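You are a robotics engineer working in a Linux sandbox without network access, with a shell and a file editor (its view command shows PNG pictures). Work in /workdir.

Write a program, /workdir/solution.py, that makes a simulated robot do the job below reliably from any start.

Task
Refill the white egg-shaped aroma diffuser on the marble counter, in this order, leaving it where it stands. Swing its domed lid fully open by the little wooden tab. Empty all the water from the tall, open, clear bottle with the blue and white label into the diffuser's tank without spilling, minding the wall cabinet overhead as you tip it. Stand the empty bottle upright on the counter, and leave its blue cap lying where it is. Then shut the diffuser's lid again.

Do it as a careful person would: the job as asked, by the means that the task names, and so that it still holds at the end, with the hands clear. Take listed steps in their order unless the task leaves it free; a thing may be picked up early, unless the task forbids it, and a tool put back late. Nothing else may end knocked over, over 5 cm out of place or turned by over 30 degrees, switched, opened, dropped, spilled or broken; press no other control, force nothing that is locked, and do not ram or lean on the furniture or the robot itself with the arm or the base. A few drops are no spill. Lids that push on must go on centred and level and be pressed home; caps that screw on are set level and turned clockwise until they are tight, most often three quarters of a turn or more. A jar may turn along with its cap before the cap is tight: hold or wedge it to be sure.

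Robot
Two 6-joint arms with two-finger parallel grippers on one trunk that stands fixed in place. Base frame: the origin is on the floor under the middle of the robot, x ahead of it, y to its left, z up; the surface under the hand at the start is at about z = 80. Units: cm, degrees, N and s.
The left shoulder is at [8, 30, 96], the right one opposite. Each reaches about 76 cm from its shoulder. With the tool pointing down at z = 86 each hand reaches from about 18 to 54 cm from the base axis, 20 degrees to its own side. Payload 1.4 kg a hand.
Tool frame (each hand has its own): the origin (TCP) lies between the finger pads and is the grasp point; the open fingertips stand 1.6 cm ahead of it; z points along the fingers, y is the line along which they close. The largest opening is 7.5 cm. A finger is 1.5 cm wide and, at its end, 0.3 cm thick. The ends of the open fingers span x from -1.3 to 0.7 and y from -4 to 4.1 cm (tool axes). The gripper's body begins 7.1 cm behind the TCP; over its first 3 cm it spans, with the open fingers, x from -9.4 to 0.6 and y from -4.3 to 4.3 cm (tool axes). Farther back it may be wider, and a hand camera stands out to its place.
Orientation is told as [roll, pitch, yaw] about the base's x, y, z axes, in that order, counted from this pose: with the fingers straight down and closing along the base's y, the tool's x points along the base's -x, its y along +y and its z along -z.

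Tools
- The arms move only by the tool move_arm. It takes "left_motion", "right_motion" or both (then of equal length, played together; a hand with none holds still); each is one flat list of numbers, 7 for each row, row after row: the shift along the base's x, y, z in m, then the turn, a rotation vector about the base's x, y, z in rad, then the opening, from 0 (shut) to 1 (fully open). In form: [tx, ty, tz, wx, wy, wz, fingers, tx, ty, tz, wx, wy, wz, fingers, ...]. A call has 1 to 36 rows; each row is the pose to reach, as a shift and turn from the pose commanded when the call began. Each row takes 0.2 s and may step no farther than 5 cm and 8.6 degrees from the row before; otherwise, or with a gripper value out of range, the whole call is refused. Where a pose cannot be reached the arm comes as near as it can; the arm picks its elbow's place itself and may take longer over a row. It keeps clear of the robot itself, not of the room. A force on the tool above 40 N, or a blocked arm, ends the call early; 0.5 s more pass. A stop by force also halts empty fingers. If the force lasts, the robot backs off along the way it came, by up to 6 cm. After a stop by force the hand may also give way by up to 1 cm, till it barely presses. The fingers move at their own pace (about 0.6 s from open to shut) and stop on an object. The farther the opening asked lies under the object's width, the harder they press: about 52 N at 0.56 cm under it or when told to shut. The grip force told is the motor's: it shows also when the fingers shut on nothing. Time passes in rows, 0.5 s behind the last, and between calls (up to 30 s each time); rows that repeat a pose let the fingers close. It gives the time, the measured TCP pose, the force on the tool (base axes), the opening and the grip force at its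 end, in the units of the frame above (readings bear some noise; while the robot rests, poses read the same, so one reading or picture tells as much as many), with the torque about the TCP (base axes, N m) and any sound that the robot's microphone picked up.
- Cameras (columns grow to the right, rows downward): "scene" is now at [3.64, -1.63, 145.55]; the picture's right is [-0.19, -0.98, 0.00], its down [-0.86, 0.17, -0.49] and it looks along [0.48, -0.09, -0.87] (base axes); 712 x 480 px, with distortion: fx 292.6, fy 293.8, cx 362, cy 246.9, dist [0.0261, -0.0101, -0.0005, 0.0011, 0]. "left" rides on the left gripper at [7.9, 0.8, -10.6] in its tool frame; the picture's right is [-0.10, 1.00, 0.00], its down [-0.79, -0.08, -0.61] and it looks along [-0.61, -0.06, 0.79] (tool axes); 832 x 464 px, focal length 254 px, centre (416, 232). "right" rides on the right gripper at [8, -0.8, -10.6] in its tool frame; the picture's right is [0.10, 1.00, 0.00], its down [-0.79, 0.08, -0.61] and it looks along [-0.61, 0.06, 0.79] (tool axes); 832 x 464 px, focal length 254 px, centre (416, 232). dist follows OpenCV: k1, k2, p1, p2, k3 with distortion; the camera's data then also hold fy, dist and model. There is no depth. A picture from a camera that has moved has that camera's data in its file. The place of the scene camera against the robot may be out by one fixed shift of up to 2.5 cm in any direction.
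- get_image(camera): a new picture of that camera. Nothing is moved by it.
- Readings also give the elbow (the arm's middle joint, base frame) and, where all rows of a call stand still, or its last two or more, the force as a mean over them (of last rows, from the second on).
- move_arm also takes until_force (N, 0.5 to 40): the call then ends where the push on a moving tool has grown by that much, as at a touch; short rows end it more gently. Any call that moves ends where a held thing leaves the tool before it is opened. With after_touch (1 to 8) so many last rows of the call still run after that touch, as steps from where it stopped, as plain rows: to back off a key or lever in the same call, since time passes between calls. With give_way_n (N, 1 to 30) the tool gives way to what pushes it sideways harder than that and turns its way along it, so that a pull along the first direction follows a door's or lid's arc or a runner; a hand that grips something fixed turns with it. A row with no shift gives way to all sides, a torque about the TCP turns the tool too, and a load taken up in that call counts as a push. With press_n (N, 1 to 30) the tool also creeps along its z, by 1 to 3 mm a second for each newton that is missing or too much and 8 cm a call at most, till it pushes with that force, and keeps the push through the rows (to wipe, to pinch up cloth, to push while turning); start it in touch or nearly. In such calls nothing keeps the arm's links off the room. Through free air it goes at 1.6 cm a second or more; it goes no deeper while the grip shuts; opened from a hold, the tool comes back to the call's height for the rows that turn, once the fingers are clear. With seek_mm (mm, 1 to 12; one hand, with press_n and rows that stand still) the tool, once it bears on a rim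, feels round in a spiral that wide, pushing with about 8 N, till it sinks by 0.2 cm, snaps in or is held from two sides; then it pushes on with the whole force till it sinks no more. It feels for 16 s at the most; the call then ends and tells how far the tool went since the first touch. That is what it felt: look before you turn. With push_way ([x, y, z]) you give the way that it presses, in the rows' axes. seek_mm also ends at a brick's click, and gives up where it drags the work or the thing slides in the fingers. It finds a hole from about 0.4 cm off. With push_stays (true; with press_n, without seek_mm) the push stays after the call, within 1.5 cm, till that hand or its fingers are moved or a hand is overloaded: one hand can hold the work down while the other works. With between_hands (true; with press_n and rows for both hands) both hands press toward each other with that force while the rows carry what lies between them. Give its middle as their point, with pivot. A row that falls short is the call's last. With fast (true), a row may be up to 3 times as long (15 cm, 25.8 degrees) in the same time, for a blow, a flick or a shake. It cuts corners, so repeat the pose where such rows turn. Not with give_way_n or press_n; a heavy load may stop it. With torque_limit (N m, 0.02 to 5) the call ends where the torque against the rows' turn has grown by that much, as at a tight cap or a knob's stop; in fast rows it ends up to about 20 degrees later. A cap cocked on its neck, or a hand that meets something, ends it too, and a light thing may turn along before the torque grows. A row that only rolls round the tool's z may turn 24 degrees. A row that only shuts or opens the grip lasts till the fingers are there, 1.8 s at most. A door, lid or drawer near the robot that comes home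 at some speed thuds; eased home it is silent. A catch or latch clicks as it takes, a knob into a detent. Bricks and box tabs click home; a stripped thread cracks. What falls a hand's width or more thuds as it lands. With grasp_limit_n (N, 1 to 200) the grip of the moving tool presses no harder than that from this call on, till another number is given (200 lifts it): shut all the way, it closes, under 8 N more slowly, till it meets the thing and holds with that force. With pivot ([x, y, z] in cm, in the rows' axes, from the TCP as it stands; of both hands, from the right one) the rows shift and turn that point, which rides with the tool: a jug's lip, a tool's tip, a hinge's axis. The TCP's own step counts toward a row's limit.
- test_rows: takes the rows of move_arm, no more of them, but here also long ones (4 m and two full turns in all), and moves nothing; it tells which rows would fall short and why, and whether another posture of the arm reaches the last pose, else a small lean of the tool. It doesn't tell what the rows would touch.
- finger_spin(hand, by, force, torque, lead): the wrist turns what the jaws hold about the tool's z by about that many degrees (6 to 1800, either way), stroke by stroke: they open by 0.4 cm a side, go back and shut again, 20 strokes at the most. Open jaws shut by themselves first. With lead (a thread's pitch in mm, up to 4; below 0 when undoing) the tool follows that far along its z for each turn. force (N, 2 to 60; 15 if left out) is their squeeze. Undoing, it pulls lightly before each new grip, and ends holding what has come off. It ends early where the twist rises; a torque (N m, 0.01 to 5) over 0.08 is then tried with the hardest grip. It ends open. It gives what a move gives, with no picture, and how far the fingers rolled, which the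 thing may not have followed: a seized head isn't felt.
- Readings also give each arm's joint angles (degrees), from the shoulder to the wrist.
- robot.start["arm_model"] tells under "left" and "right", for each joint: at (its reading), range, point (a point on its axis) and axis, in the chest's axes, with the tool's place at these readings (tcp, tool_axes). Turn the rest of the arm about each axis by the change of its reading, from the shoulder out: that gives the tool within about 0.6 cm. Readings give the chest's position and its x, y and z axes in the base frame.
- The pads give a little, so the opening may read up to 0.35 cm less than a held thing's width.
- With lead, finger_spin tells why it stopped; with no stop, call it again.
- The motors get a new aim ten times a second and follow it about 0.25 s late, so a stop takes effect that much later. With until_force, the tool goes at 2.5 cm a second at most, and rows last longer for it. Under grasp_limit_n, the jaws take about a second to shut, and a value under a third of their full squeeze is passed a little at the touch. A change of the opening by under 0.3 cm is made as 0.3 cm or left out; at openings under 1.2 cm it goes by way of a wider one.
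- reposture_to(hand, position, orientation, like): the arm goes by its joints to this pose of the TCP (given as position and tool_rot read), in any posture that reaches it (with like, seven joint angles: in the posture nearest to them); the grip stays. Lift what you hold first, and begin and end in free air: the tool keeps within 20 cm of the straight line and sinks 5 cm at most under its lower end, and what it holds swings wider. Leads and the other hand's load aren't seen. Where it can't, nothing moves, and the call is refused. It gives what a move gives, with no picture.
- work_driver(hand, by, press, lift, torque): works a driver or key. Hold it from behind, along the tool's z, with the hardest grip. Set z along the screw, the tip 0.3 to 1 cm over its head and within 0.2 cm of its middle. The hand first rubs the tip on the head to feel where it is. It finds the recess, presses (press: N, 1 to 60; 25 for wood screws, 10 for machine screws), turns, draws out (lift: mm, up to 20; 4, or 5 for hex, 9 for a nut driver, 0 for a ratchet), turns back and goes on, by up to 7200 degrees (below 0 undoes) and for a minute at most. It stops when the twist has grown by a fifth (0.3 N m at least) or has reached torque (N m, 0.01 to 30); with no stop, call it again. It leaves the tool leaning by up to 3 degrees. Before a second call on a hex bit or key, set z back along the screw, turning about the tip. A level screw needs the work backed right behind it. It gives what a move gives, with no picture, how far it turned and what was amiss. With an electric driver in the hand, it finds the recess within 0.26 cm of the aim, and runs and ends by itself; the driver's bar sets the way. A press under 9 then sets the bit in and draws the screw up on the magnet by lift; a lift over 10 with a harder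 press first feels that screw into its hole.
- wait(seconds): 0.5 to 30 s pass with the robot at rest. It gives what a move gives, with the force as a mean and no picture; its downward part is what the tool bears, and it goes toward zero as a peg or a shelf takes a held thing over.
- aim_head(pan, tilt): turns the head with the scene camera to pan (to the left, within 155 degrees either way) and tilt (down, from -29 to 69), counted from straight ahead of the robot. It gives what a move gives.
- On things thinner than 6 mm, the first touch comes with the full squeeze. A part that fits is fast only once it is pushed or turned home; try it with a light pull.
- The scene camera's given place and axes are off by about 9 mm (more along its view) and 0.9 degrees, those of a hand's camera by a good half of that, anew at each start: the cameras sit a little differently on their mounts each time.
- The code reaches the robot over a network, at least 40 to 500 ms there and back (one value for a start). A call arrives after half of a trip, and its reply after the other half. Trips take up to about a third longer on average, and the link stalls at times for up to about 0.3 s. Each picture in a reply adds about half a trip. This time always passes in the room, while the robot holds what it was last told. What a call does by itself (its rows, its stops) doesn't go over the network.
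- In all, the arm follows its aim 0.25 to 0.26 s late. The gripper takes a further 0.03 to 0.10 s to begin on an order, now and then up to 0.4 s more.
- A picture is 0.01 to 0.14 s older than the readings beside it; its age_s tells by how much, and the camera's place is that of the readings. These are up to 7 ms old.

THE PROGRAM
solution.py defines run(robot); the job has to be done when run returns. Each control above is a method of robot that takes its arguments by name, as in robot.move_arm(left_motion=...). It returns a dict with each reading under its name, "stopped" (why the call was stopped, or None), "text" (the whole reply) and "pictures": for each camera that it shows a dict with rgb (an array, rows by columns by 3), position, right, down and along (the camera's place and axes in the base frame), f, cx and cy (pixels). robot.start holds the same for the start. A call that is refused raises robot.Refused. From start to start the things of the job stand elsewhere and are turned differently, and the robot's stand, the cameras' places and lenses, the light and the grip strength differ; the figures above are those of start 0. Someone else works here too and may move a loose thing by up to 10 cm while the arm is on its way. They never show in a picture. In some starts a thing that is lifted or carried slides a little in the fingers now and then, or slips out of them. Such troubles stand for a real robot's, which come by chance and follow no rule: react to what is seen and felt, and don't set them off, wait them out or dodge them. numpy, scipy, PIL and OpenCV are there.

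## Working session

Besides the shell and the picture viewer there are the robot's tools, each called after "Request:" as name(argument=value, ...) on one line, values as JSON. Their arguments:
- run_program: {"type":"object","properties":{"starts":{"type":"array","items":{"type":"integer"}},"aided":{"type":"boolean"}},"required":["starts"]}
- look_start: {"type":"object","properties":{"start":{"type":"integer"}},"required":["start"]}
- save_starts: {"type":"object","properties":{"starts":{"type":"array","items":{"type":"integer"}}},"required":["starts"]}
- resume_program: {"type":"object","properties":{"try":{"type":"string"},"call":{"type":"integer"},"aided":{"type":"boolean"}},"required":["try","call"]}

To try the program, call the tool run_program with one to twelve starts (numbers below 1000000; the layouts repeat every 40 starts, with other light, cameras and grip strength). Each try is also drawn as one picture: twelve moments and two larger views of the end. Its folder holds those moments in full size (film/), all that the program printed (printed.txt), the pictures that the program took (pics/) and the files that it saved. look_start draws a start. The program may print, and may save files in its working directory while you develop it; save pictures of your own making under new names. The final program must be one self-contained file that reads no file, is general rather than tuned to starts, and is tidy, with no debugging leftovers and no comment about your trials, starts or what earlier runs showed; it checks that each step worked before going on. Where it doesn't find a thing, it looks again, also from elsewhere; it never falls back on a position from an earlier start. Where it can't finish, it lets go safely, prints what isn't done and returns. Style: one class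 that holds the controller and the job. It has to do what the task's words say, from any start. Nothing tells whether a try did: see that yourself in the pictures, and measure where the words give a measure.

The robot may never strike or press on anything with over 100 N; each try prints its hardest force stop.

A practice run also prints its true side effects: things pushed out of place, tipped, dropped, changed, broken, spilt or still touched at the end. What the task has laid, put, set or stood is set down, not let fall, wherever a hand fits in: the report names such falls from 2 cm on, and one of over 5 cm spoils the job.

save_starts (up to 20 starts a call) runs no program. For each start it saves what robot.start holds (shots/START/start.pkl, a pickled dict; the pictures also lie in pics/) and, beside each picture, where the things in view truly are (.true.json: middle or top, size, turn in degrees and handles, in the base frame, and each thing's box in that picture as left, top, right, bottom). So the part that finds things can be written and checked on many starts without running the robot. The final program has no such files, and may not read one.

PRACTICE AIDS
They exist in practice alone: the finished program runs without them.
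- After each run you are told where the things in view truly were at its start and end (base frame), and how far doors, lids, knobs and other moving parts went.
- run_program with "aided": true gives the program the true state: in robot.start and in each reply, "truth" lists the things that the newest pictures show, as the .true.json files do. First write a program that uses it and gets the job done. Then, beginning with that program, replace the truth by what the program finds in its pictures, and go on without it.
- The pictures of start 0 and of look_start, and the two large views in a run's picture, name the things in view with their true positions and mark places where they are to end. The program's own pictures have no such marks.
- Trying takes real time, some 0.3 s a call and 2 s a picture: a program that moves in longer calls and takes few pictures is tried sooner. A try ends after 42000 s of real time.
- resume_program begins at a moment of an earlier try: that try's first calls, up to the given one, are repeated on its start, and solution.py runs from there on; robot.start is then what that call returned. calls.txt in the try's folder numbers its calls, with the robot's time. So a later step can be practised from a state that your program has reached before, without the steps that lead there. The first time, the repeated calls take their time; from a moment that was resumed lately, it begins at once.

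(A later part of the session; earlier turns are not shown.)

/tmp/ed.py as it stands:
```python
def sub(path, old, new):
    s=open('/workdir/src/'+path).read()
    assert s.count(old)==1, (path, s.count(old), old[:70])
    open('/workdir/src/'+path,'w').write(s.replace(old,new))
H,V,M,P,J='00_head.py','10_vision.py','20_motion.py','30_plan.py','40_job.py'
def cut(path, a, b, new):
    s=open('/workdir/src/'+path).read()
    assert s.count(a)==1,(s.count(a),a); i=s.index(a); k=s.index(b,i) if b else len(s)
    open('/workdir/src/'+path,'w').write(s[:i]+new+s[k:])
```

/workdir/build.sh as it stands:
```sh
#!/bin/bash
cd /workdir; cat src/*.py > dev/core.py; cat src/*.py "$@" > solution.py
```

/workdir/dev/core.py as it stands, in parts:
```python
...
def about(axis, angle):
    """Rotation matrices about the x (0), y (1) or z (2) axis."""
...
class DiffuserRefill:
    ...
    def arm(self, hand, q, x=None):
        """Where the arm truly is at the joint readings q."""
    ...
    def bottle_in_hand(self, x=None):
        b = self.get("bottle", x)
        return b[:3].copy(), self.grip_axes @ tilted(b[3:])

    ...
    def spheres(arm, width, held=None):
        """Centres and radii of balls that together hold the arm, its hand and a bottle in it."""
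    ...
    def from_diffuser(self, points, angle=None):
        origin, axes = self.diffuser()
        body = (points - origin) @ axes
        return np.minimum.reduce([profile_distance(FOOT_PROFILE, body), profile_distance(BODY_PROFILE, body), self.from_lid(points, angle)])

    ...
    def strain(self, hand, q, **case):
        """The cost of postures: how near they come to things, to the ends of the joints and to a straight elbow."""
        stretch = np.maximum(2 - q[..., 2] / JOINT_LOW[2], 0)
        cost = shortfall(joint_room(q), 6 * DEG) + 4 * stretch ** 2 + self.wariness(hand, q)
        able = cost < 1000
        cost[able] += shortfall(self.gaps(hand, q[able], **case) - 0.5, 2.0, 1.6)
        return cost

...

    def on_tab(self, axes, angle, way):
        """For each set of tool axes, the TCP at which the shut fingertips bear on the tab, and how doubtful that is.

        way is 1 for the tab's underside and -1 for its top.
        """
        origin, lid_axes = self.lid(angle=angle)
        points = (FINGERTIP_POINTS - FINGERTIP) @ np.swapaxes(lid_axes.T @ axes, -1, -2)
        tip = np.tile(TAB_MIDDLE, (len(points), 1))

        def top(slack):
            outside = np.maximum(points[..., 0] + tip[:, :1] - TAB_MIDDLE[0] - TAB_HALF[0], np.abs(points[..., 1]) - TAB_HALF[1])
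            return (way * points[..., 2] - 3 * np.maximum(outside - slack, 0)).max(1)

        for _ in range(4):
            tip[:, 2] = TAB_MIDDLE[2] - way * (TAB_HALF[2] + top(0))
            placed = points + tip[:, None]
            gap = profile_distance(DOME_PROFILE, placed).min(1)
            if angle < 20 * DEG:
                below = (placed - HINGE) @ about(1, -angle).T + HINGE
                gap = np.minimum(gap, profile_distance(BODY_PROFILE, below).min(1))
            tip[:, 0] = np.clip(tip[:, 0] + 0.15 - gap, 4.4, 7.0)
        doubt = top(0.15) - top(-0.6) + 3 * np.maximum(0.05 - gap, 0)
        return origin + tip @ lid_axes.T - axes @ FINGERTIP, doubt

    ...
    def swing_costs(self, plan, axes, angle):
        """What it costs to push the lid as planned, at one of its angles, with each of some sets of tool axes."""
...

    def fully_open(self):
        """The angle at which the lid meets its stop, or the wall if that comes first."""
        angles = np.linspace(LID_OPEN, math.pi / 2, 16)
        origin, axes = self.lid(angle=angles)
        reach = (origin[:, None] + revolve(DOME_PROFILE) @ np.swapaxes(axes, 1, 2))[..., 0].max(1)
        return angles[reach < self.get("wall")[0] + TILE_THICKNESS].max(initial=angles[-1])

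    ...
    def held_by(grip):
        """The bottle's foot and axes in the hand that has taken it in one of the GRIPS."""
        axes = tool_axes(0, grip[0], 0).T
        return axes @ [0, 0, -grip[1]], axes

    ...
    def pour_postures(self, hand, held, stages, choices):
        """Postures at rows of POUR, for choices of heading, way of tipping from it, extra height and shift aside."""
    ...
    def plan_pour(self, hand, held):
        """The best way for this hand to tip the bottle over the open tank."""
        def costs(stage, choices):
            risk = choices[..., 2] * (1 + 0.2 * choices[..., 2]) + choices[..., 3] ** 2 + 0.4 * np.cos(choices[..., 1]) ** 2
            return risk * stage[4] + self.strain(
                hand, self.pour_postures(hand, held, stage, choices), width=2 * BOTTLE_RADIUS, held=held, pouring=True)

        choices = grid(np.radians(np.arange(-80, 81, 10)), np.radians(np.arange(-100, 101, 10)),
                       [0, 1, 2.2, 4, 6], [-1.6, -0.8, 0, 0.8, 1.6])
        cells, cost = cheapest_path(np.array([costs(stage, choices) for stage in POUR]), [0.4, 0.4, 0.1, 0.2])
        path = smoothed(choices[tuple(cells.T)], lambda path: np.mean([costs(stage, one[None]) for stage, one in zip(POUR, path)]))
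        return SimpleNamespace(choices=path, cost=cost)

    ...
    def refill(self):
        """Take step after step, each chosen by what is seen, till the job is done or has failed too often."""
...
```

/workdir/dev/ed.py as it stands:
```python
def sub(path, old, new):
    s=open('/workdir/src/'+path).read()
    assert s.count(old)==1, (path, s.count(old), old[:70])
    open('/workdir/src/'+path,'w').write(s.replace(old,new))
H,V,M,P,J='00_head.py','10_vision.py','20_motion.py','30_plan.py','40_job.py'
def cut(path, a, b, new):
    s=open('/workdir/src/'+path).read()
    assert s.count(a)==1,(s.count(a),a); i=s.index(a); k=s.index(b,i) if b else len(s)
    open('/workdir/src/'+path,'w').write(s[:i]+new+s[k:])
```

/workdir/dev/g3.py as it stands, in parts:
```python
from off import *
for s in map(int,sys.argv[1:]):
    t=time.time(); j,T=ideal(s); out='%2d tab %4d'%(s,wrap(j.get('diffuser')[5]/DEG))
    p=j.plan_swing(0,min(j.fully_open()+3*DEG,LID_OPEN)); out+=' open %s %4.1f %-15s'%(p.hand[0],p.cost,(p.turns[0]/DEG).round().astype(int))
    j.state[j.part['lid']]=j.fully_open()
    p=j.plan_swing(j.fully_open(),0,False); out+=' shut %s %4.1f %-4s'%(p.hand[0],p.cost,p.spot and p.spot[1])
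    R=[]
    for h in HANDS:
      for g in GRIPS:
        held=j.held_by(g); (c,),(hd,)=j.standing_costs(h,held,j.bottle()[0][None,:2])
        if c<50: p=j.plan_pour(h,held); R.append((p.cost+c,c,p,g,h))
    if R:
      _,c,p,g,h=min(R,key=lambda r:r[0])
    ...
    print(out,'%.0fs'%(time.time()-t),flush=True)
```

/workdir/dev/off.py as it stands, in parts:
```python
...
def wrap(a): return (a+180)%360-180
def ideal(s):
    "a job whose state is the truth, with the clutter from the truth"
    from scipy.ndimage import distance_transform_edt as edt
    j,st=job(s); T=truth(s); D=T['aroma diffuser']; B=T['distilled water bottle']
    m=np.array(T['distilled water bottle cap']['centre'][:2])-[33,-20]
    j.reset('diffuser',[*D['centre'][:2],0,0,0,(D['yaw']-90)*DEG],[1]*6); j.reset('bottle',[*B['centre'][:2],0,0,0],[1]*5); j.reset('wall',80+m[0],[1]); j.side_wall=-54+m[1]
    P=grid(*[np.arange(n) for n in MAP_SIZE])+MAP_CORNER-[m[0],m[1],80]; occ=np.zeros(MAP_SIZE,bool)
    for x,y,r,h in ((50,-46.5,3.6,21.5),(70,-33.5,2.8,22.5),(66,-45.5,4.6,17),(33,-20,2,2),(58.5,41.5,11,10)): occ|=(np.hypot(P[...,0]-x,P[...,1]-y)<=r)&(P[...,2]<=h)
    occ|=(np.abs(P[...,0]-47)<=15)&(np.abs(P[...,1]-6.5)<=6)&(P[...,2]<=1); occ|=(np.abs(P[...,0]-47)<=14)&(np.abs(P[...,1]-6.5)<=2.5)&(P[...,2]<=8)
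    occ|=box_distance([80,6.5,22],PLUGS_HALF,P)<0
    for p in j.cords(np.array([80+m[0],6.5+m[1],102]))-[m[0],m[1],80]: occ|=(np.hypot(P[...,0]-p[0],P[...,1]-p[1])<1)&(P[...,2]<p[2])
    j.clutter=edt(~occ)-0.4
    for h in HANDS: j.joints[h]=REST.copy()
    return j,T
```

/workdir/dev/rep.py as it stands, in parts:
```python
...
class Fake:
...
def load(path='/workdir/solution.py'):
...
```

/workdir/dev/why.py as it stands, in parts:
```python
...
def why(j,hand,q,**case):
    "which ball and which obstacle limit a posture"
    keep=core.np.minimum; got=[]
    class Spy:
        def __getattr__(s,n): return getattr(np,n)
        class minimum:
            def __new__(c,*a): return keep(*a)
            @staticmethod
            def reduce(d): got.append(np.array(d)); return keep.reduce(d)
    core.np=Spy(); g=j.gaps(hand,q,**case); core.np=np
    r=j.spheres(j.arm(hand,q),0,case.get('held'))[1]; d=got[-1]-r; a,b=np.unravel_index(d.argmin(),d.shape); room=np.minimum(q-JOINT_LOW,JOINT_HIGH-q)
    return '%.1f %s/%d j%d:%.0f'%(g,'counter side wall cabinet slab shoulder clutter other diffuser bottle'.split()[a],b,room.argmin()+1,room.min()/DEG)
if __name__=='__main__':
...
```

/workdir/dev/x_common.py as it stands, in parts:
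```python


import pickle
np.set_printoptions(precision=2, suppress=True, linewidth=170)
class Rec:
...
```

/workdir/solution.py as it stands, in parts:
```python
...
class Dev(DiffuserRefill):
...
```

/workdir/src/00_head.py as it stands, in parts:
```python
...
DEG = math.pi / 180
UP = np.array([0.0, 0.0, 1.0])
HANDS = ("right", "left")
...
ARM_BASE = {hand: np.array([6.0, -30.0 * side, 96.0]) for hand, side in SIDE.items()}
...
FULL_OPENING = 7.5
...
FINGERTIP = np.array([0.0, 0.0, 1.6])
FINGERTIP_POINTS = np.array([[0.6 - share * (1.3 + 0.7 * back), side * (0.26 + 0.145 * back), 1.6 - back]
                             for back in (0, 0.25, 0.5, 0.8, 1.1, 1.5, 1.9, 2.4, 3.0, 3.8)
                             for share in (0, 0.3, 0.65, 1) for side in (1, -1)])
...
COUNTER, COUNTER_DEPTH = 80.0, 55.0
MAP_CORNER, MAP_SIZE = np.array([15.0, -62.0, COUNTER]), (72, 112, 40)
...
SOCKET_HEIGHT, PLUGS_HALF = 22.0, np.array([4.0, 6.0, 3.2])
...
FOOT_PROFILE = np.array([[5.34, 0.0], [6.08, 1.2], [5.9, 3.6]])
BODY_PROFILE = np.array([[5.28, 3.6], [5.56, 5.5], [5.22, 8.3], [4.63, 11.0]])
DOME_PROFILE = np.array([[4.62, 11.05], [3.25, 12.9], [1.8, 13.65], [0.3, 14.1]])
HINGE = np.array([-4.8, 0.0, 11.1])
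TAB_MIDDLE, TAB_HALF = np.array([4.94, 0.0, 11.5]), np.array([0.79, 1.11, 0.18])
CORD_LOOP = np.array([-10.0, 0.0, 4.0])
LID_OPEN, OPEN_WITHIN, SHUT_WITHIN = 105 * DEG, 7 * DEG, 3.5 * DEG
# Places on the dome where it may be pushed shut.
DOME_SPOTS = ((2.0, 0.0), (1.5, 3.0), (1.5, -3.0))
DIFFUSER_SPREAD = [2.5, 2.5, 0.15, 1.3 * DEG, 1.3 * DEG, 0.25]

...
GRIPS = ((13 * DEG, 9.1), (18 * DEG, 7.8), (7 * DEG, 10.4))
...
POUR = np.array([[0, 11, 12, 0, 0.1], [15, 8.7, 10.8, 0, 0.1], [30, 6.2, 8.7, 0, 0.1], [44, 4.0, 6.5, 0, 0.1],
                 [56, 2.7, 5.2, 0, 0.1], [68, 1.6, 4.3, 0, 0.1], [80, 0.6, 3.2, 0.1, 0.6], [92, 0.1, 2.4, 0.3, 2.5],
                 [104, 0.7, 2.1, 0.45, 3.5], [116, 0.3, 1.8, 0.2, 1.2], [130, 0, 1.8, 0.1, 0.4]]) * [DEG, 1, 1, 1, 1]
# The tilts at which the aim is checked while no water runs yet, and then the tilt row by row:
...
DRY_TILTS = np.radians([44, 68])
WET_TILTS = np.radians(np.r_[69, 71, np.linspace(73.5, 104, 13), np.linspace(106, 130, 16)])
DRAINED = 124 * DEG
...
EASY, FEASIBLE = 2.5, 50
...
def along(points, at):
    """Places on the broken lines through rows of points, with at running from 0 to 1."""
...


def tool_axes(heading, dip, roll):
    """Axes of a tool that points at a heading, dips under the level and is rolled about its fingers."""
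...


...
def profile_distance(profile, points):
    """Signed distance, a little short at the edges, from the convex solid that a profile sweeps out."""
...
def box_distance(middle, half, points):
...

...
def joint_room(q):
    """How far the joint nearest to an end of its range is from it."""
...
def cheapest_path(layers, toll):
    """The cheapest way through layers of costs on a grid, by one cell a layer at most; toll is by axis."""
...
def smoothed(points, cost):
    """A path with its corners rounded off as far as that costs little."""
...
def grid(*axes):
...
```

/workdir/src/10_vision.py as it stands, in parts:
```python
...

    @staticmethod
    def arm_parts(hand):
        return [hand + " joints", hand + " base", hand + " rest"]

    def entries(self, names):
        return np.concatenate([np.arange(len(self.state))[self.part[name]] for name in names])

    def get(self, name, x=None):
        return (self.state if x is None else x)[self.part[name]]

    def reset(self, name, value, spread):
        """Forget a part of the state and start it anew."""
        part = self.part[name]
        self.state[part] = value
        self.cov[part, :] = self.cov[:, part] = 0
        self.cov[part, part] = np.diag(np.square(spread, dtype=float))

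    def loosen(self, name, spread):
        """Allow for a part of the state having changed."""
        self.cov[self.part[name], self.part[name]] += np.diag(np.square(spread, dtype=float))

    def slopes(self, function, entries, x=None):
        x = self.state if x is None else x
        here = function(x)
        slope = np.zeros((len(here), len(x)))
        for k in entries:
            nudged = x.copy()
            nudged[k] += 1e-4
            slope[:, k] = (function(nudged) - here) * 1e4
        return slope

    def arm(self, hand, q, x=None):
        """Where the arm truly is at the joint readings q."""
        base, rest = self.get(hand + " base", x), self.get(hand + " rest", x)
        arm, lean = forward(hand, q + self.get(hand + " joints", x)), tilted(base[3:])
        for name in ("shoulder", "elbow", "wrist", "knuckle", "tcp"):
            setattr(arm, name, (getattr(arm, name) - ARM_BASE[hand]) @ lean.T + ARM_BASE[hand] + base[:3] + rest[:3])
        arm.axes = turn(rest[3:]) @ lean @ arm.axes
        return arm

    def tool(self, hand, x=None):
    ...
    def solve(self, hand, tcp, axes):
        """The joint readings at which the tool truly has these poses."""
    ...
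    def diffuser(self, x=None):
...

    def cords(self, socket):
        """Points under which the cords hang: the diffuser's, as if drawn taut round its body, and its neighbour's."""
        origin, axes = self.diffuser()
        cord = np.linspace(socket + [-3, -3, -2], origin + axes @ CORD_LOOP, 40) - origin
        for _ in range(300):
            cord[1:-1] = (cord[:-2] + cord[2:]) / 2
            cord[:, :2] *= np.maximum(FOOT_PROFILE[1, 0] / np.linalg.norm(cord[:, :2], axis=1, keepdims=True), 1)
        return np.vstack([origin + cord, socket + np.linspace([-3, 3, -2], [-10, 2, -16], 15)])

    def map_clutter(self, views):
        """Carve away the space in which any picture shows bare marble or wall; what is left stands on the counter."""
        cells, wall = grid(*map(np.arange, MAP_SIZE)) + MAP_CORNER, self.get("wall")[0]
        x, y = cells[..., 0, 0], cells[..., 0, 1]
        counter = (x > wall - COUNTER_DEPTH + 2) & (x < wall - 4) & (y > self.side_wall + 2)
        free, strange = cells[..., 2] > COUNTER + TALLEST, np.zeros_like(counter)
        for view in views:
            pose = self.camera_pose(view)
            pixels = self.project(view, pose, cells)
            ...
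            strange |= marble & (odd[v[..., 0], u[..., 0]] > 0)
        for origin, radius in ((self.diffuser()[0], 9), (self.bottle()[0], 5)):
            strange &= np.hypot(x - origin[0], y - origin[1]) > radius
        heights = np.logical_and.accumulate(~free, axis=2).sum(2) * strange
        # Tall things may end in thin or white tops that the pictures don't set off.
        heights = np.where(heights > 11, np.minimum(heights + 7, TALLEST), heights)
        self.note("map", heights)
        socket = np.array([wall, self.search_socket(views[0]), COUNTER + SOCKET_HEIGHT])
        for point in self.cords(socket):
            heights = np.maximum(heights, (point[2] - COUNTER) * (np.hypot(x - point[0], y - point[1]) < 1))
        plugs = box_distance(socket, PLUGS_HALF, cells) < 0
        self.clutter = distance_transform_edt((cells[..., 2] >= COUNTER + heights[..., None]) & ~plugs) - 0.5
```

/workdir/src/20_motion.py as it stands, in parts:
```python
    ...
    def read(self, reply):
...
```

```bash
cd /workdir && python3 - <<'E'
import pickle
st=pickle.load(open('/workdir/shots/0/start.pkl','rb')); m=st['arm_model']['right']; print(type(m), str(m)[:100]); print(m['range'] if 'range' in m else '')
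E
sed -i "s/'counter side wall cabinet slab shoulder clutter other diffuser bottle'/'counter side wall cabinet slab shoulder clutter other diffuser bot|lid x'/" dev/why.py
cat > dev/g4.py <<'E'
from why import *
for s in map(int,sys.argv[1:]):
    j,T=ideal(s); print('==',s,'D',j.get('diffuser')[:2],'wall',j.get('wall'),'tab %d'%wrap(j.get('diffuser')[5]/DEG))
    ch=np.radians(grid(np.arange(-120,121,6),np.arange(-18,70,6),np.arange(-180,180,10))).reshape(-1,3); axes=tool_axes(*ch.T)
    for h in HANDS:
        plan=SimpleNamespace(hand=h,spot=None,way=1,angles=[1],bottle=True); c=j.swing_costs(plan,axes,0.); 
        for _ in range(2):
            k=c.argmin(); tcp,d=j.on_tab(axes[k:k+1],0,1); print('  ',h,(ch[k]/DEG).round(),'%.1f doubt %.1f'%(c[k],d[0]),why(j,h,j.solve(h,tcp,axes[k:k+1])[0],width=0,swinging=0.)); c[np.abs(ch[:,0]-ch[k,0])<30*DEG]=9e9
    j.state[j.part['lid']]=LID_OPEN
    ch=grid(np.radians(np.arange(-100,101,5)),np.radians(np.arange(-140,141,5)),[0],[-.8,0,.8]).reshape(-1,4)
    for h in HANDS:
      for g in GRIPS[:2]:
        held=j.held_by(g); case=dict(width=6.8,held=held,pouring=True)
        c=sum(j.strain(h,j.pour_postures(h,held,POUR[i],ch),**case) for i in (7,8)); o=''
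        for _ in range(2):
            k=c.argmin(); o+=' | %s %.0f %s'%((ch[k,:2]/DEG).round(),c[k],[why(j,h,j.pour_postures(h,held,POUR[i],ch[k]),**case) for i in (7,8)]) if c[k]<300 else ''; c[np.abs(ch[:,0]+ch[:,1]-ch[k,0]-ch[k,1])<60*DEG]=9e9
        print('   pour',h[0],round(g[0]/DEG),o)
E
python3 dev/g4.py 19 33 11 1 25 28
```

```text
<class 'dict'> {'at': [-0.21, 26.73, 0.0, 93.49, 59.84, 90.36, -0.22], 'range': [[-148.0, 173.0], [-88.0, 118.0], [
[[-148.0, 173.0], [-88.0, 118.0], [0.0, 0.0], [2.0, 175.0], [-88.0, 88.0], [2.0, 178.0], [-118.0, 118.0]]
== 19 D [55.6 -7.3] wall [75.] tab 12
   right [72. 30. 60.] 5.0 doubt 0.8 1.1 diffuser/15 j3:18
   right [36. 48. 30.] 63.6 doubt 1.3 -0.3 diffuser/14 j3:33
   left [-18.  48. -50.] 66.1 doubt 1.7 -0.3 diffuser/14 j3:7
   left [-54.  42.  30.] 68.9 doubt 0.9 -0.4 diffuser/19 j3:20
   pour r 13  | [100.  30.] 10 ['0.5 diffuser/20 j6:9', '0.5 diffuser/20 j6:4'] | [-60. -20.] 86 ['-0.1 clutter/49 j6:9', '-0.1 diffuser/21 j6:7']
   pour r 18  | [100.  25.] 6 ['0.9 diffuser/20 j6:13', '0.6 diffuser/33 j6:9'] | [-65. -15.] 68 ['-0.1 clutter/49 j3:1', '0.3 diffuser/21 j6:7']
   pour l 13  | [-100.  -45.] 61 ['-0.1 clutter/15 j6:9', '0.3 clutter/46 j6:2']
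   pour l 18  | [-100.  -45.] 92 ['-0.6 clutter/15 j6:9', '0.3 clutter/46 j6:1']
== 33 D [ 63.4 -10.2] wall [75.] tab 13
   right [48. 30. 50.] 62.9 doubt 1.9 -0.2 diffuser/15 j3:12
   right [ -30.   12. -140.] 1040.3 doubt 1.7 -2.2 clutter/23 j6:-1
   left [-48.  18.   0.] 86.8 doubt 1.8 -0.6 clutter/29 j3:8
   left [-84.   6. 100.] 1258.1 doubt 0.4 -4.0 wall/34 j3:-11
   pour r 13  | [80. 35.] 153 ['-0.4 diffuser/32 j6:18', '-0.8 diffuser/32 j6:12'] | [-40. -35.] 204 ['-1.0 diffuser/19 j6:20', '-1.0 diffuser/32 j6:14']
   pour r 18  | [80. 35.] 116 ['-0.2 wall/46 j6:18', '-0.5 diffuser/32 j6:12'] | [-40. -35.] 188 ['-1.0 clutter/49 j6:20', '-0.8 diffuser/32 j6:14']
   pour l 13 
   pour l 18 
== 11 D [ 65.8 -13.9] wall [75.] tab 36
   right [  0.  36. -50.] 94.5 doubt 1.9 -0.7 clutter/30 j3:11
   right [-48.  -6.  80.] 1023.5 doubt 2.2 -2.6 clutter/34 j3:-0
   left [-60.  -6. 120.] 1009.8 doubt 0.8 -4.2 clutter/45 j6:-0
   left [-24.  24. -70.] 1012.0 doubt 0.6 -2.0 clutter/27 j3:-0
   pour r 13  | [-30. -35.] 173 ['-0.6 clutter/48 j3:8', '-0.8 diffuser/32 j3:3']
   pour r 18  | [-45. -30.] 175 ['-0.8 diffuser/21 j3:4', '-0.7 diffuser/32 j3:9']
   pour l 13 
   pour l 18 
== 1 D [ 68.6 -16.1] wall [75.] tab 66
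   right [-30.  30.  80.] 1007.5 doubt 0.9 -1.6 clutter/16 j6:-0
   right [   6.  -18. -110.] 1019.6 doubt 2.1 -4.4 bot|lid/40 j6:-0
   left [-66.  -6. 110.] 1011.0 doubt 0.4 -2.6 clutter/40 j3:-0
   left [  -6.   -6. -120.] 1019.1 doubt 0.7 -5.5 clutter/40 j6:-1
   pour r 13 
   pour r 18 
   pour l 13 
   pour l 18 
== 25 D [ 62.1 -15.1] wall [75.] tab -59
   right [12.  6. 80.] 3.7 doubt 0.2 0.8 diffuser/15 j4:23
   right [ 42.  -6. -40.] 5.2 doubt 0.7 0.7 counter/34 j4:6
   left [-24.   0.  40.] 1415.4 doubt 1.9 -2.1 bot|lid/41 j3:-17
   left [-120.  -18. -180.] 2000.0 doubt 2.2 -4.0 clutter/39 j4:-303
   pour r 13  | [40. 35.] 77 ['0.2 diffuser/24 j4:32', '-0.2 diffuser/32 j3:20']
   pour r 18  | [40. 35.] 44 ['0.5 clutter/1 j4:28', '-0.0 diffuser/38 j3:16']
   pour l 13  | [ 5. 75.] 161 ['-0.7 diffuser/20 j3:9', '-0.6 diffuser/31 j6:5']
   pour l 18  | [ 5. 70.] 177 ['-0.7 diffuser/20 j3:4', '-0.8 diffuser/31 j6:4']
== 28 D [66.8 -7.7] wall [75.] tab 73
   right [-30.  12.  70.] 1.5 doubt 0.4 2.3 diffuser/15 j5:19
   right [  0.  24. -80.] 2.8 doubt 0.5 1.4 diffuser/14 j3:33
   left [ -30.   18. -100.] 1.2 doubt 0.3 2.5 diffuser/14 j6:19
   left [  0.  24. -80.] 2.9 doubt 0.5 1.4 diffuser/14 j6:22
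   pour r 13  | [-40. -40.] 2 ['1.7 diffuser/22 j6:14', '1.4 diffuser/32 j6:8']
   pour r 18  | [-40. -40.] 4 ['1.3 diffuser/21 j6:14', '1.2 diffuser/33 j6:7']
   pour l 13  | [-30. -65.] 60 ['0.0 diffuser/21 j3:11', '0.2 diffuser/21 j3:6'] | [-65.  80.] 194 ['-1.1 diffuser/20 j3:8', '-0.7 diffuser/20 j3:9']
   pour l 18  | [-25. -70.] 135 ['-0.7 diffuser/21 j3:17', '-0.2 diffuser/21 j3:16']
```

```bash
cd /workdir && cat > dev/e8.py <<'E'
from ed import *
cut(V,'        for point in self.cords(socket):',None,'''        solid = (cells[..., 2] < COUNTER + heights[..., None]) | (box_distance(socket, PLUGS_HALF, cells) < 0)
        self.clutter = np.minimum(distance_transform_edt(~solid) - 0.5, self.from_cords(socket, cells) + CORD_GIVE)
''')
cut(V,'    def cords(self, socket):','    def map_clutter','''    def from_cords(self, socket, cells):
        """The distance from where cords may hang: under the diffuser's, were it taut round the body, and its neighbour's."""
        origin, axes = self.diffuser()
        cord = np.linspace(socket + [-3, -3, -3], origin + axes @ CORD_LOOP, 40) - origin
        for _ in range(300):
            cord[1:-1] = (cord[:-2] + cord[2:]) / 2
            cord[:, :2] *= np.maximum(FOOT_PROFILE[1, 0] / np.linalg.norm(cord[:, :2], axis=1, keepdims=True), 1)
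        under = np.zeros(MAP_SIZE, bool)
        for point in np.vstack([origin + cord, socket + np.linspace([-3, 3, -3], [-10, 2, -16], 15)]):
            under |= (np.linalg.norm(cells[:, :, :1, :2] - point[:2], axis=-1) < 0.75) & (cells[..., 2] < point[2])
        return distance_transform_edt(~under)

''')
sub(H,'CORD_LOOP = np.array([-10.0, 0.0, 4.0])\n','# Where its cord turns toward the socket, and how far a cord may be brushed aside.\nCORD_LOOP, CORD_GIVE = np.array([-10.0, 0.0, 2.5]), 1.5\n')
sub(H,'''[104, 0.7, 2.1, 0.45, 3.5], [116, 0.3, 1.8, 0.2, 1.2], [130, 0, 1.8, 0.1, 0.4]]) * [DEG, 1, 1, 1, 1]''','''[103, 0.7, 2.1, 0.45, 3.5], [113, 0.4, 1.8, 0.25, 1.5], [122, 0.1, 1.8, 0.1, 0.4],
                 [129, 0, 1.8, 0.1, 0.15]]) * [DEG, 1, 1, 1, 1]''')
sub(H,'np.linspace(106, 130, 16)','np.linspace(106, 129, 16)')
sub(P,'''np.radians(np.arange(-80, 81, 10)), np.radians(np.arange(-100, 101, 10)),
                       [0, 1, 2.2, 4, 6], [-1.6, -0.8, 0, 0.8, 1.6])''','''np.radians(np.arange(-100, 101, 10)), np.radians(np.arange(-90, 91, 10)),
                       [0, 1, 2.2, 4, 6], [-1.6, -0.8, 0, 0.8, 1.6])''')
s=open('/workdir/dev/off.py').read()
i=s.index("    for p in j.cords"); k=s.index("    for h in HANDS: j.joints")
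s=s[:i]+"    j.clutter=np.minimum(edt(~occ)-0.4,j.from_cords(np.array([80+m[0],6.5+m[1],102]),P+[m[0],m[1],80])+CORD_GIVE)\n"+s[k:]
open('/workdir/dev/off.py','w').write(s)
E
python3 dev/e8.py && ./build.sh dev/x_common.py dev/x3.py && (python3 dev/g3.py 24 12 27 19 33 11  > v/o1.txt &  python3 dev/g3.py 38 1 28 6 25 16 > v/o2.txt; wait); cat v/o1.txt v/o2.txt; python3 dev/b.py 023_start33 023_start1 023_start11 | cut -c1-700
```

```text
24 tab  -40 open r  2.0 [32 24 72]      shut r  0.8 0.0  |r g13 2+3.9 h60..79 s50..31 e[0.1 0.4 1.2 2.4 4. ] a0.0 10s
12 tab  -23 open r  2.4 [40 24 60]      shut r  0.5 0.0  |r g18 3+3.9 h70..70 s20..20 e[1. 0. 0. 1. 1.] a0.8 10s
27 tab   11 open r  4.3 [-40  24 -60]   shut r  0.5 0.0  |r g18 3+3.6 h-69..-63 s-24..-20 e[1.2 0.6 0.6 1.2 2.2] a1.1 11s
19 tab   12 open l  2.4 [-56  24 -72]   shut r  0.5 0.0  |l g13 2+4.4 h-100..-80 s-50..-40 e[0.  1.  2.2 4.  6. ] a0.0 14s
33 tab   13 open l  5.2 [-64   8  12]   shut r  0.7 0.0  |r g18 3+8.1 h-50..-48 s-40..-30 e[2.3 1.4 1.8 1.  0. ] a1.5 10s
11 tab   36 open r  4.0 [-16  24 -60]   shut r  0.8 0.0  |r g18 3+5.6 h-48..-32 s-40..-40 e[2.2 2.5 3.7 4.3 6. ] a0.0 9s
38 tab   55 open r  1.3 [-32  16 -72]   shut r  0.6 0.0  |r g13 2+1.9 h-56..-60 s-27..-20 e[0.1 0.4 1.2 2.4 4. ] a0.3 13s
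 1 tab   66 open r  2.4 [ -8  24 -84]   shut r  0.9 0.0  |r g18 2+4.1 h-23..-37 s-50..-40 e[1.4 1.4 2.4 4.1 6. ] a0.2 7s
28 tab   73 open l  1.5 [-40   8  84]   shut r  0.9 0.0  |r g13 3+4.5 h-30..-12 s-50..-50 e[1.2 2.3 4.  5.7 6. ] a0.0 9s
 6 tab   77 open l  1.2 [-64   8 -84]   shut r  0.7 0.0  |r g13 2+1.6 h-40..-42 s-30..-30 e[0.  0.2 1.  2.3 4. ] a0.0 12s
25 tab  -59 open r  2.6 [ 8 16 84]      shut r  0.7 0.0  |r g13 2+4.7 h30..20 s40..60 e[1.  2.2 4.  6.  6. ] a0.0 11s
16 tab  -80 open r  1.5 [ 8 16 84]      shut r  1.0 0.0  |r g13 3+3.5 h2..18 s58..60 e[1.  1.2 2.3 4.  6. ] a0.8 8s
== 023_start33 | 0 D[63.4 -10.2] y13 t0 | 12 survey lid -0.0 /0 | 12 plan left 3.1 [[-48 8 -60] [-64 16 -12]] | 16 D[64.2 -9.4] y-2 t0 | 18 D[64.5 -9.4] y-6 t0 | 20 !! the left arm was held back on its way | 27 survey lid -0.0 /0 | 27 plan left 3.9 [[-48 8 -60] [-64 16 -12]] | 31 D[64.7 -9.3] y-10 t0 | 34 D[65.9 -9.0] y-28 t0 | 35 !! the left arm was held back on its way | 42 survey lid -0.0 /0 | 42 plan left 6.3 [[-40 8 -60] [-64 16 -12]] | 55 !! the diffuser is not where it was | 62 survey lid -0.0 /0 | 62 plan right 2.3 [[32 24 60] [56 32 36]] | 75 !! the right arm was held back on its way | 82 survey lid -0.0 /0 | 82 plan right 2.3 [[32 32 60] [56 32 36]] | 95 D[66.0 -9.0] y-24 t0 | 102 
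== 023_start1 | 0 D[68.6 -16.1] y66 t0 | 12 survey lid -0.0 /0 | 12 plan right 1.4 [[-24 8 -72] [-24 32 -48]] | 30 D[68.6 -16.6] y66 t0 | 34 D[69.0 -17.5] y65 t4 >4 | 39 D[68.9 -17.6] y65 t1 >19 >27 | 54 !! the right arm was held back on its way | 61 survey lid 29.0 /23 | 61 plan right 2.1 [[-24 8 -60] [-32 8 12]] >35 | 84 !! the right arm was held back on its way | 91 survey lid 35.2 /32 | 91 plan right 1.9 [[-40 8 -12] [-40 24 12]] | 108 !! the right arm was held back on its way | 115 survey lid 36.3 /36 | 115 plan right 1.7 [[-24 16 -96] [-32 24 -96]] >49 >56 | 149 !! the right arm was held back on its way | 150 D[68.3 -16.2] y45 t0 | 156 survey lid 59.5 /59 | 156 plan right 1.1 [[-32 16 
== 023_start11 | 0 D[65.8 -13.9] y36 t0 | 12 survey lid -0.0 /0 | 12 plan right 2.7 [[-24 8 -60] [-40 16 -12]] | 25 D[66.0 -14.1] y32 t0 | 35 D[66.3 -14.6] y28 t0 | 39 !! the diffuser is not where it was | 46 survey lid -0.0 /-0 | 46 plan left 3.2 [[-32 8 -60] [-48 8 0]] | 50 D[67.8 -13.5] y-3 t0 | 53 D[68.4 -13.4] y-11 t0 | 56 !! the left arm was held back on its way | 63 survey lid -0.0 /-0 | 63 plan right 9.2 [[-16 8 -60] [-32 8 -12]] | 76 D[68.3 -14.3] y-12 t0 | 81 !! the diffuser is not where it was | 82 D[67.9 -14.9] y-9 t0 | 88 survey lid -0.0 /-0 | 88 plan right 10.4 [[-16 16 -48] [-40 16 -24]] | 101 !! the diffuser is not where it was | 108 survey lid -0.0 /-0 | 108 plan right 13.0 
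```

```bash
cd /workdir && cat > dev/g5.py <<'E'
"cord penetration along replayed runs"
from rep import *
import core,io,contextlib
for run,upto in [a.split(':') for a in sys.argv[1:]]:
    m=load(f'/workdir/runs/{run}/solution.py'); rb=Fake(run,int(upto)); j=m.Dev(rb); j.log=[]; out=[]; last=[None]
    def hook(i,n,kw):
        if i<12 or rb.L[i][0]!='move_arm': return
        T=rb.T['aroma diffuser']; h='left' if 'left_motion' in rb.L[i][1] else 'right'
        sh=np.array(rb.T['distilled water bottle cap']['centre'][:2])-[33,-20]
        o,A=j.diffuser(); A=m.about(2,(T['yaw']-90)*m.DEG); off=o-[*T['centre'][:2],80]
        cord=np.linspace(np.array([77+sh[0],3.5+sh[1],99.5])+off,o+A@[-10,0,3.5],60)-o
        for _ in range(800):
            cord[1:-1]=(cord[:-2]+cord[2:])/2; cord[:,:2]*=np.maximum(6.1/np.linalg.norm(cord[:,:2],axis=1,keepdims=True),1)
        c,r=j.spheres(j.arm(h,j.joints[h]),j.width[h],j.bottle_in_hand() if j.holder else None); D=c[:,None]-cord-o; d=np.linalg.norm(D,axis=-1)-r[:,None]; b,k=np.unravel_index(d.argmin(),d.shape)
        dd=j.from_diffuser(c)-r; dd[:14]=9
        if d.min()<2: out.append('%d%s %.1f b%d t%d dz%.0f d%.1f/%d y%d'%(i,h[0],d.min(),b,k,D[b,k,2],dd.min(),dd.argmin(),(T['yaw']+90)%360-180))
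    rb.hook=hook
    try:
        with contextlib.redirect_stdout(io.StringIO()): j.refill()
    except End: pass
    print(run,' | '.join(out[::1][:34]))
E
python3 dev/g5.py 023_start33:56 023_start1:85 023_start11:57 023_start27:58 023_start38:70 023_start19:70
```

```text
023_start33 16l -0.3 b29 t19 dz-1 d3.2/34 y-2 | 18l -0.4 b31 t13 dz-1 d1.8/34 y-6 | 19l -1.0 b31 t14 dz-0 d1.6/34 y-8 | 20l -0.7 b31 t13 dz-1 d1.6/34 y-8 | 22l 0.1 b15 t21 dz-0 d6.8/14 y-8 | 31l -1.0 b16 t23 dz-0 d4.2/15 y-10 | 34l -0.9 b23 t4 dz0 d2.8/34 y-28 | 35l -1.2 b23 t3 dz0 d2.9/34 y-28 | 37l -0.4 b14 t27 dz0 d5.7/14 y-28 | 47l 0.8 b24 t9 dz1 d2.3/14 y-28 | 49l 0.8 b31 t21 dz3 d0.3/14 y-28 | 50l 0.7 b31 t21 dz3 d0.2/14 y-28 | 51l 0.6 b31 t20 dz3 d0.4/16 y-28 | 52l 0.8 b31 t20 dz3 d0.5/14 y-28
023_start1 22r 0.3 b17 t23 dz-0 d1.3/14 y66 | 23r 0.1 b17 t23 dz-0 d1.1/14 y66 | 24r 0.1 b17 t23 dz-1 d1.0/14 y66 | 26r 0.1 b17 t23 dz-1 d1.0/14 y66 | 27r 0.3 b17 t24 dz-1 d0.7/14 y66 | 28r 0.1 b17 t23 dz-1 d0.8/14 y66 | 30r -0.5 b17 t23 dz-1 d0.4/14 y66 | 31r -0.5 b17 t23 dz-1 d0.3/14 y65 | 32r -0.6 b17 t23 dz-1 d0.3/14 y65 | 34r -0.9 b29 t23 dz0 d0.6/14 y65 | 35r -0.9 b29 t22 dz0 d0.6/14 y65 | 39r -0.8 b16 t23 dz-0 d0.5/14 y65 | 40r -1.1 b20 t8 dz0 d1.0/14 y65 | 41r -0.5 b20 t8 dz1 d1.4/14 y65 | 45r 0.0 b16 t21 dz1 d1.2/14 y64 | 46r 0.6 b16 t20 dz2 d1.5/14 y64 | 47r 0.8 b30 t19 dz1 d2.0/14 y64 | 51r 1.6 b16 t20 dz2 d1.3/14 y64 | 54r 1.6 b16 t20 dz3 d1.5/14 y63 | 55r 0.4 b9 t12 dz-1 d3.3/14 y63 | 66r 0.7 b15 t21 dz-1 d1.8/15 y63 | 68r -0.3 b19 t14 dz1 d0.7/15 y63 | 69r -0.2 b21 t8 dz1 d0.8/15 y63 | 71r -1.2 b20 t8 dz-0 d-0.0/14 y63 | 72r -1.2 b20 t8 dz0 d0.2/14 y63 | 73r -1.0 b20 t8 dz0 d0.3/14 y63 | 74r -1.0 b20 t8 dz0 d0.0/14 y63 | 76r 0.3 b16 t20 dz1 d1.5/14 y63 | 77r 0.6 b30 t19 dz1 d2.1/14 y63 | 81r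 1.1 b16 t20 dz2 d1.3/14 y63 | 82r 1.8 b30 t18 dz2 d1.8/14 y63 | 83r 1.8 b30 t18 dz2 d1.9/14 y63 | 84r 1.5 b16 t19 dz2 d1.6/14 y63 | 85r 0.7 b10 t12 dz1 d5.2/14 y63
023_start11 17r -0.2 b18 t21 dz-0 d2.9/14 y36 | 19r -1.0 b20 t17 dz0 d1.5/34 y36 | 20r -1.4 b20 t17 dz0 d1.5/34 y36 | 21r -1.4 b20 t17 dz-0 d1.5/14 y36 | 23r -0.3 b24 t17 dz-1 d0.8/34 y34 | 24r -0.5 b29 t30 dz1 d0.3/34 y33 | 25r -0.3 b29 t30 dz1 d0.2/15 y32 | 26r -0.3 b24 t18 dz-1 d0.3/15 y32 | 28r -0.5 b29 t30 dz1 d0.2/15 y32 | 29r -0.4 b29 t30 dz1 d0.4/15 y32 | 30r -0.6 b24 t17 dz-1 d0.7/34 y32 | 31r -0.7 b24 t18 dz-1 d0.7/34 y32 | 33r -0.4 b31 t25 dz2 d-0.0/14 y31 | 34r -0.6 b31 t26 dz2 d-0.4/14 y29 | 35r -0.5 b31 t26 dz2 d-0.4/14 y28 | 36r -0.5 b31 t26 dz2 d-0.4/14 y27 | 40r -1.0 b20 t18 dz-0 d2.0/14 y28 | 50l -1.0 b31 t15 dz0 d2.6/34 y-3 | 53l -1.5 b31 t18 dz1 d1.8/34 y-11 | 54l -1.5 b31 t18 dz1 d1.7/34 y-11 | 55l -1.5 b31 t19 dz1 d1.4/34 y-11 | 56l -1.6 b31 t18 dz1 d1.5/34 y-11
023_start27 16l -0.6 b16 t28 dz-0 d4.1/14 y11 | 18l -0.8 b23 t20 dz1 d1.6/14 y11 | 19l -0.7 b23 t21 dz1 d1.5/14 y11 | 20l -0.7 b23 t20 dz1 d1.6/14 y11 | 22l -0.8 b30 t34 dz-1 d-0.2/14 y11 | 23l -0.9 b30 t34 dz-1 d-0.3/14 y11 | 25l -0.3 b30 t34 dz-1 d-0.3/14 y11 | 26l -0.3 b30 t34 dz-1 d-0.4/14 y11 | 27l -0.4 b30 t34 dz-1 d-0.5/14 y11 | 29l -0.7 b30 t34 dz-0 d-0.5/14 y11 | 31l 0.4 b30 t32 dz2 d0.9/14 y10 | 35l 1.4 b30 t31 dz3 d1.2/14 y8
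023_start38 19r 0.1 b15 t31 dz-0 d1.8/14 y55 | 21r -0.7 b13 t27 dz-0 d1.1/14 y55 | 22r -0.7 b13 t27 dz0 d1.0/14 y55 | 24r -0.7 b13 t27 dz-0 d1.1/14 y55 | 25r -0.7 b13 t27 dz0 d1.1/14 y55 | 26r -0.8 b13 t27 dz-0 d0.9/14 y55 | 28r 0.5 b12 t26 dz1 d1.7/14 y52
023_start19 16l -1.1 b22 t8 dz-0 d4.8/14 y12 | 18l -0.9 b22 t11 dz0 d3.3/14 y12 | 19l -0.6 b26 t18 dz-1 d3.0/14 y12 | 20l -0.7 b26 t18 dz-1 d2.8/14 y12 | 22l -1.0 b29 t23 dz0 d2.9/14 y9 | 23l -1.3 b29 t23 dz0 d2.5/14 y8 | 24l -1.5 b29 t24 dz0 d2.0/14 y7 | 25l -1.2 b29 t25 dz1 d1.6/14 y7 | 27l -1.4 b31 t17 dz0 d1.6/14 y4 | 28l -1.4 b31 t17 dz-0 d1.5/14 y4 | 29l -1.4 b31 t17 dz0 d1.6/14 y3 | 30l -1.3 b31 t17 dz0 d1.6/14 y3 | 32l -2.3 b31 t18 dz1 d1.2/14 y-3 | 33l -2.2 b31 t18 dz1 d1.1/14 y-4 | 34l -2.4 b31 t17 dz0 d1.3/14 y-4 | 36l 0.1 b25 t17 dz-1 d2.5/14 y-4
```

```bash
cd /workdir && cat > dev/e8.py <<'E'
from ed import *
sub(V,'self.from_cords(socket, cells) + CORD_GIVE)','self.from_cords(socket, cells))')
sub(H,'# Where its cord turns toward the socket, and how far a cord may be brushed aside.\nCORD_LOOP, CORD_GIVE = np.array([-10.0, 0.0, 2.5]), 1.5\n','# Where its cord turns toward the socket.\nCORD_LOOP = np.array([-10.0, 0.0, 2.5])\n')
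E
python3 dev/e8.py; sed -i 's/+CORD_GIVE//' dev/off.py; ./build.sh dev/x_common.py dev/x3.py && (python3 dev/g3.py 27 19 33 11  > v/o1.txt &  python3 dev/g3.py 38 1 28 6 > v/o2.txt; wait); cat v/o1.txt v/o2.txt; python3 dev/g4.py 33 11 1 | grep -v pour
```

```text
27 tab   11 open r  4.3 [-40  24 -60]   shut r  0.5 0.0  |r g18 3+3.9 h-66..-63 s-24..-20 e[1.2 0.4 0.4 1.1 2.2] a1.1 12s
19 tab   12 open r  3.2 [72 32 60]      shut r  0.5 0.0  |r g18 3+3.9 h90..100 s40..20 e[1.  1.  1.  2.2 4. ] a0.8 16s
33 tab   13 open l 19.9 [-24  24 -48]   shut r  0.7 0.0  |r g18 3+9.8 h-47..-30 s-42..-40 e[4.3 4.  4.3 5.3 4. ] a0.7 12s
11 tab   36 open r  5.9 [ -8  32 -48]   shut r  0.8 0.0  |r g13 2+6.6 h-40..-30 s-40..-40 e[2.2 2.2 4.  4.  6. ] a0.8 11s
38 tab   55 open r  2.1 [ -8  24 -72]   shut r  0.6 0.0  |r g13 2+2.2 h-56..-60 s-20..-20 e[0.4 0.4 1.2 2.4 4. ] a0.3 15s
 1 tab   66 open r 20.2 [  8  24 -60]   shut r  0.9 0.0  |r g18 2+5.4 h0..-20 s-60..-50 e[2.2 2.2 2.2 4.  6. ] a0.0 9s
28 tab   73 open l  1.6 [ -40   16 -108] shut r  0.9 0.0  |r g13 3+4.6 h-30..-10 s-50..-50 e[1.  2.2 4.  6.  6. ] a0.0 10s
 6 tab   77 open l  1.2 [-64   8 -84]   shut r  0.7 0.0  |r g13 2+1.6 h-40..-42 s-30..-30 e[0.  0.2 1.  2.3 4. ] a0.0 13s
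== 33 D [ 63.4 -10.2] wall [75.] tab 13
   right [48. 30. 50.] 62.9 doubt 1.9 -0.2 diffuser/15 j3:12
   right [-24.  18. -40.] 79.0 doubt 1.8 -0.5 clutter/30 j3:7
   left [-54.  18.   0.] 53.6 doubt 1.6 -0.0 clutter/29 j3:0
   left [-24.  24. -50.] 63.6 doubt 2.0 -0.2 clutter/27 j3:9
== 11 D [ 65.8 -13.9] wall [75.] tab 36
   right [ -6.  30. -50.] 19.8 doubt 1.3 0.3 diffuser/14 j3:18
   right [-36.  18.  30.] 63.3 doubt 1.5 -0.3 clutter/28 j3:14
   left [-36.  18.  30.] 69.4 doubt 1.5 -0.3 clutter/28 j3:1
   left [ -6.  18. -60.] 83.9 doubt 0.9 -0.6 clutter/30 j3:3
== 1 D [ 68.6 -16.1] wall [75.] tab 66
   right [   0.   36. -130.] 56.0 doubt 1.4 -0.2 clutter/9 j6:1
   right [ 30.  24. -40.] 73.9 doubt 2.2 -0.3 diffuser/15 j3:49
   left [  0.   6. -70.] 69.3 doubt 0.4 -0.5 clutter/16 j3:16
   left [-66.  -6.  40.] 93.1 doubt 0.6 -0.8 clutter/16 j3:3
```

```bash
cd /workdir && cat > dev/e8.py <<'E'
from ed import *
cut(P,'    def on_tab(self','    def fully_open','''    @staticmethod
    def on_tab(points, angle, way):
        """Where in the lid's frame each set of fingertip points bears on the tab, and how doubtful that is.

        way is 1 for the tab's underside and -1 for its top.
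        """
        tip = np.tile(TAB_MIDDLE, (len(points), 1))

        def top(slack):
            outside = np.maximum(points[..., 0] + tip[:, :1] - TAB_MIDDLE[0] - TAB_HALF[0], np.abs(points[..., 1]) - TAB_HALF[1])
            return (way * points[..., 2] - 3 * np.maximum(outside - slack, 0)).max(1)

        for _ in range(4):
            tip[:, 2] = TAB_MIDDLE[2] - way * (TAB_HALF[2] + top(0))
            placed = points + tip[:, None]
            gap = profile_distance(DOME_PROFILE, placed).min(1)
            if angle < 20 * DEG:
                below = (placed - HINGE) @ about(1, -angle).T + HINGE
                gap = np.minimum(gap, profile_distance(BODY_PROFILE, below).min(1))
            tip[:, 0] = np.clip(tip[:, 0] + 0.15 - gap, 4.4, 7.0)
        return tip, top(0.15) - top(-0.6) + 3 * np.maximum(0.05 - gap, 0)

    @staticmethod
    def on_dome(points, spot):
        """Where in the lid's frame each set of fingertip points bears on a spot of the dome, and how doubtful that is."""
        def top(slack):
            surface = np.interp(np.linalg.norm(points[..., :2] + spot, axis=-1) - slack, *DOME_PROFILE[::-1].T, right=0)
            return (surface - points[..., 2]).max(1)

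        return np.outer(top(0), UP) + [*spot, 0], top(0.25) - top(-0.25)

    def on_lid(self, plan, axes, angle):
        """For each set of tool axes, the TCP at which the fingertips bear on the lid as planned, and how doubtful that is."""
        origin, lid_axes = self.lid(angle=angle)
        points = FINGERTIP_POINTS - FINGERTIP
        points[:, 1] *= plan.finger * points[:, 1] >= 0
        points = points @ np.swapaxes(lid_axes.T @ axes, -1, -2)
        tip, doubt = self.on_dome(points, plan.spot) if plan.spot else self.on_tab(points, angle, plan.way)
        return origin + tip @ lid_axes.T - axes @ plan.tip, doubt

    def swing_costs(self, plan, axes, angle):
        """What it costs to push the lid as planned, at one of its angles, with each of some sets of tool axes."""
        hand, (origin, lid_axes) = plan.hand, self.lid(angle=angle)
        tip = [*plan.spot, DOME_PROFILE[2, 1]] if plan.spot else TAB_MIDDLE + [0.2, 0, -0.5 * plan.way]
        rough = self.solve(hand, origin + lid_axes @ tip - axes @ plan.tip, axes)
        able = (joint_room(rough) > -3 * DEG) & (plan.way * axes[:, :, 2] @ lid_axes[:, 2] > -0.8)
        costs = np.full(len(axes), 2000.0)
        if able.any():
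            tcp, doubt = self.on_lid(plan, axes[able], angle)
            lid = max(angle, self.get("lid")[0]) if plan.way > 0 else angle
            costs[able] = (3 * doubt ** 2 + 1000 * (doubt > 2.2) + (np.linalg.norm(tcp - ARM_BASE[hand], axis=1) / 70) ** 3
                           + self.strain(hand, self.solve(hand, tcp, axes[able]), width=plan.opening, swinging=lid, bottle=plan.bottle))
        return costs * (3 if angle == plan.angles[0] else 1)

    def plan_swing(self, start, end, bottle=True):
        """The hand, the touch and the hand's turn at each angle that best push the lid from start to end."""
        way, plans = np.sign(end - start), []
        angles = np.linspace(start, end, math.ceil(abs(end - start) / (10.6 * DEG)) + 1)
        choices = np.radians(grid(np.arange(-72, 89, 8), np.arange(-16, 65, 8), np.arange(-108, 109, 12)))
        axes = tool_axes(*choices.reshape(-1, 3).T)
        for spot, finger in LIFTING if way > 0 else SHUTTING:
            for hand in HANDS:
                plan = SimpleNamespace(hand=hand, spot=spot, finger=finger, way=way, angles=angles, bottle=bottle,
                                       opening=abs(finger) * FULL_OPENING, tip=FINGERTIP + [0, finger * FULL_OPENING / 2, 0])
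                layers = np.array([self.swing_costs(plan, axes, angle) for angle in angles])
                cells, plan.cost = cheapest_path(layers.reshape((-1,) + choices.shape[:-1]), [0.4, 0.4, 0.15])
                plan.turns = choices[tuple(cells.T)]
                plans.append(plan)
            plan = min(plans, key=lambda plan: plan.cost)
            if plan.cost < EASY:
                break
        plan.turns = smoothed(plan.turns, lambda turns: np.mean(
            [self.swing_costs(plan, tool_axes(*one[:, None]), angle) for one, angle in zip(turns, angles)]))
        return plan

    def swing_postures(self, plan, angles, leads=0.0):
        """The postures of a swing at these angles of the lid, with the fingertips that far ahead of the touch."""
        postures = []
        for angle, lead in np.broadcast(angles, leads):
            at = np.clip((angle - plan.angles[0]) / (plan.angles[-1] - plan.angles[0]), 0, 1)
            axes = tool_axes(*along(plan.turns, [at]).T)
            tcp = self.on_lid(plan, axes, angle)[0] + lead * plan.way * self.lid(angle=angle)[1][:, 2]
            postures.append(self.solve(plan.hand, tcp, axes)[0])
        return np.array(postures)

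''')
sub(H,'''# Places on the dome where it may be pushed shut.
DOME_SPOTS = ((2.0, 0.0), (1.5, 3.0), (1.5, -3.0))
''','''# Ways to touch the lid: at a spot of the dome or (None) at the tab, with shut fingers (0) or one open finger.
LIFTING = ((None, 0), (None, 1), (None, -1))
SHUTTING = (((2.0, 0.0), 0), ((1.5, 3.0), 0), ((1.5, -3.0), 0)) + LIFTING
''')
E
python3 dev/e8.py; sed -i "s/out+=' open %s %4.1f %-15s'%(p.hand\[0\],/out+=' open %s%+d %4.1f %-15s'%(p.hand[0],p.finger,/; s/p.spot and p.spot\[1\]/p.spot[1] if p.spot else 'f%d'%p.finger/" dev/g3.py; ./build.sh dev/x_common.py dev/x3.py && (python3 dev/g3.py 27 19 33 11  > v/o1.txt &  python3 dev/g3.py 1 25 13 12 > v/o2.txt; wait); cat v/o1.txt v/o2.txt
```

```text
27 tab   11 open r+1  2.5 [-48   8 -60]   shut r  0.5 0.0  |r g18 3+3.9 h-66..-63 s-24..-20 e[1.2 0.4 0.4 1.1 2.2] a1.1 15s
19 tab   12 open l+1  2.0 [-56  32 -60]   shut r  0.5 0.0  |r g18 3+3.9 h90..100 s40..20 e[1.  1.  1.  2.2 4. ] a0.8 25s
33 tab   13 open l+1  3.0 [-48   8 -60]   shut r  0.7 0.0  |r g18 3+9.8 h-47..-30 s-42..-40 e[4.3 4.  4.3 5.3 4. ] a0.7 21s
11 tab   36 open r+1  2.5 [-24  16 -60]   shut r  0.8 0.0  |r g13 2+6.6 h-40..-30 s-40..-40 e[2.2 2.2 4.  4.  6. ] a0.8 15s
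 1 tab   66 open r-1  7.3 [  0  40 -48]   shut r  0.9 0.0  |r g18 2+5.4 h0..-20 s-60..-50 e[2.2 2.2 2.2 4.  6. ] a0.0 11s
25 tab  -59 open r+1  2.1 [ 8  8 84]      shut r  0.7 0.0  |r g13 2+4.7 h30..20 s40..60 e[1.  2.2 4.  6.  6. ] a0.0 17s
13 tab  146 open r+0  1.3 [16  0 84]      shut r  1.9 f-1  |r g7 2+0.8 h-20..-20 s-50..-50 e[0.1 0.1 0.3 0.6 1. ] a0.5 15s
12 tab  -23 open r+0  2.4 [40 24 60]      shut r  0.5 0.0  |r g18 3+3.9 h70..70 s20..20 e[1. 0. 0. 1. 1.] a0.8 17s
```

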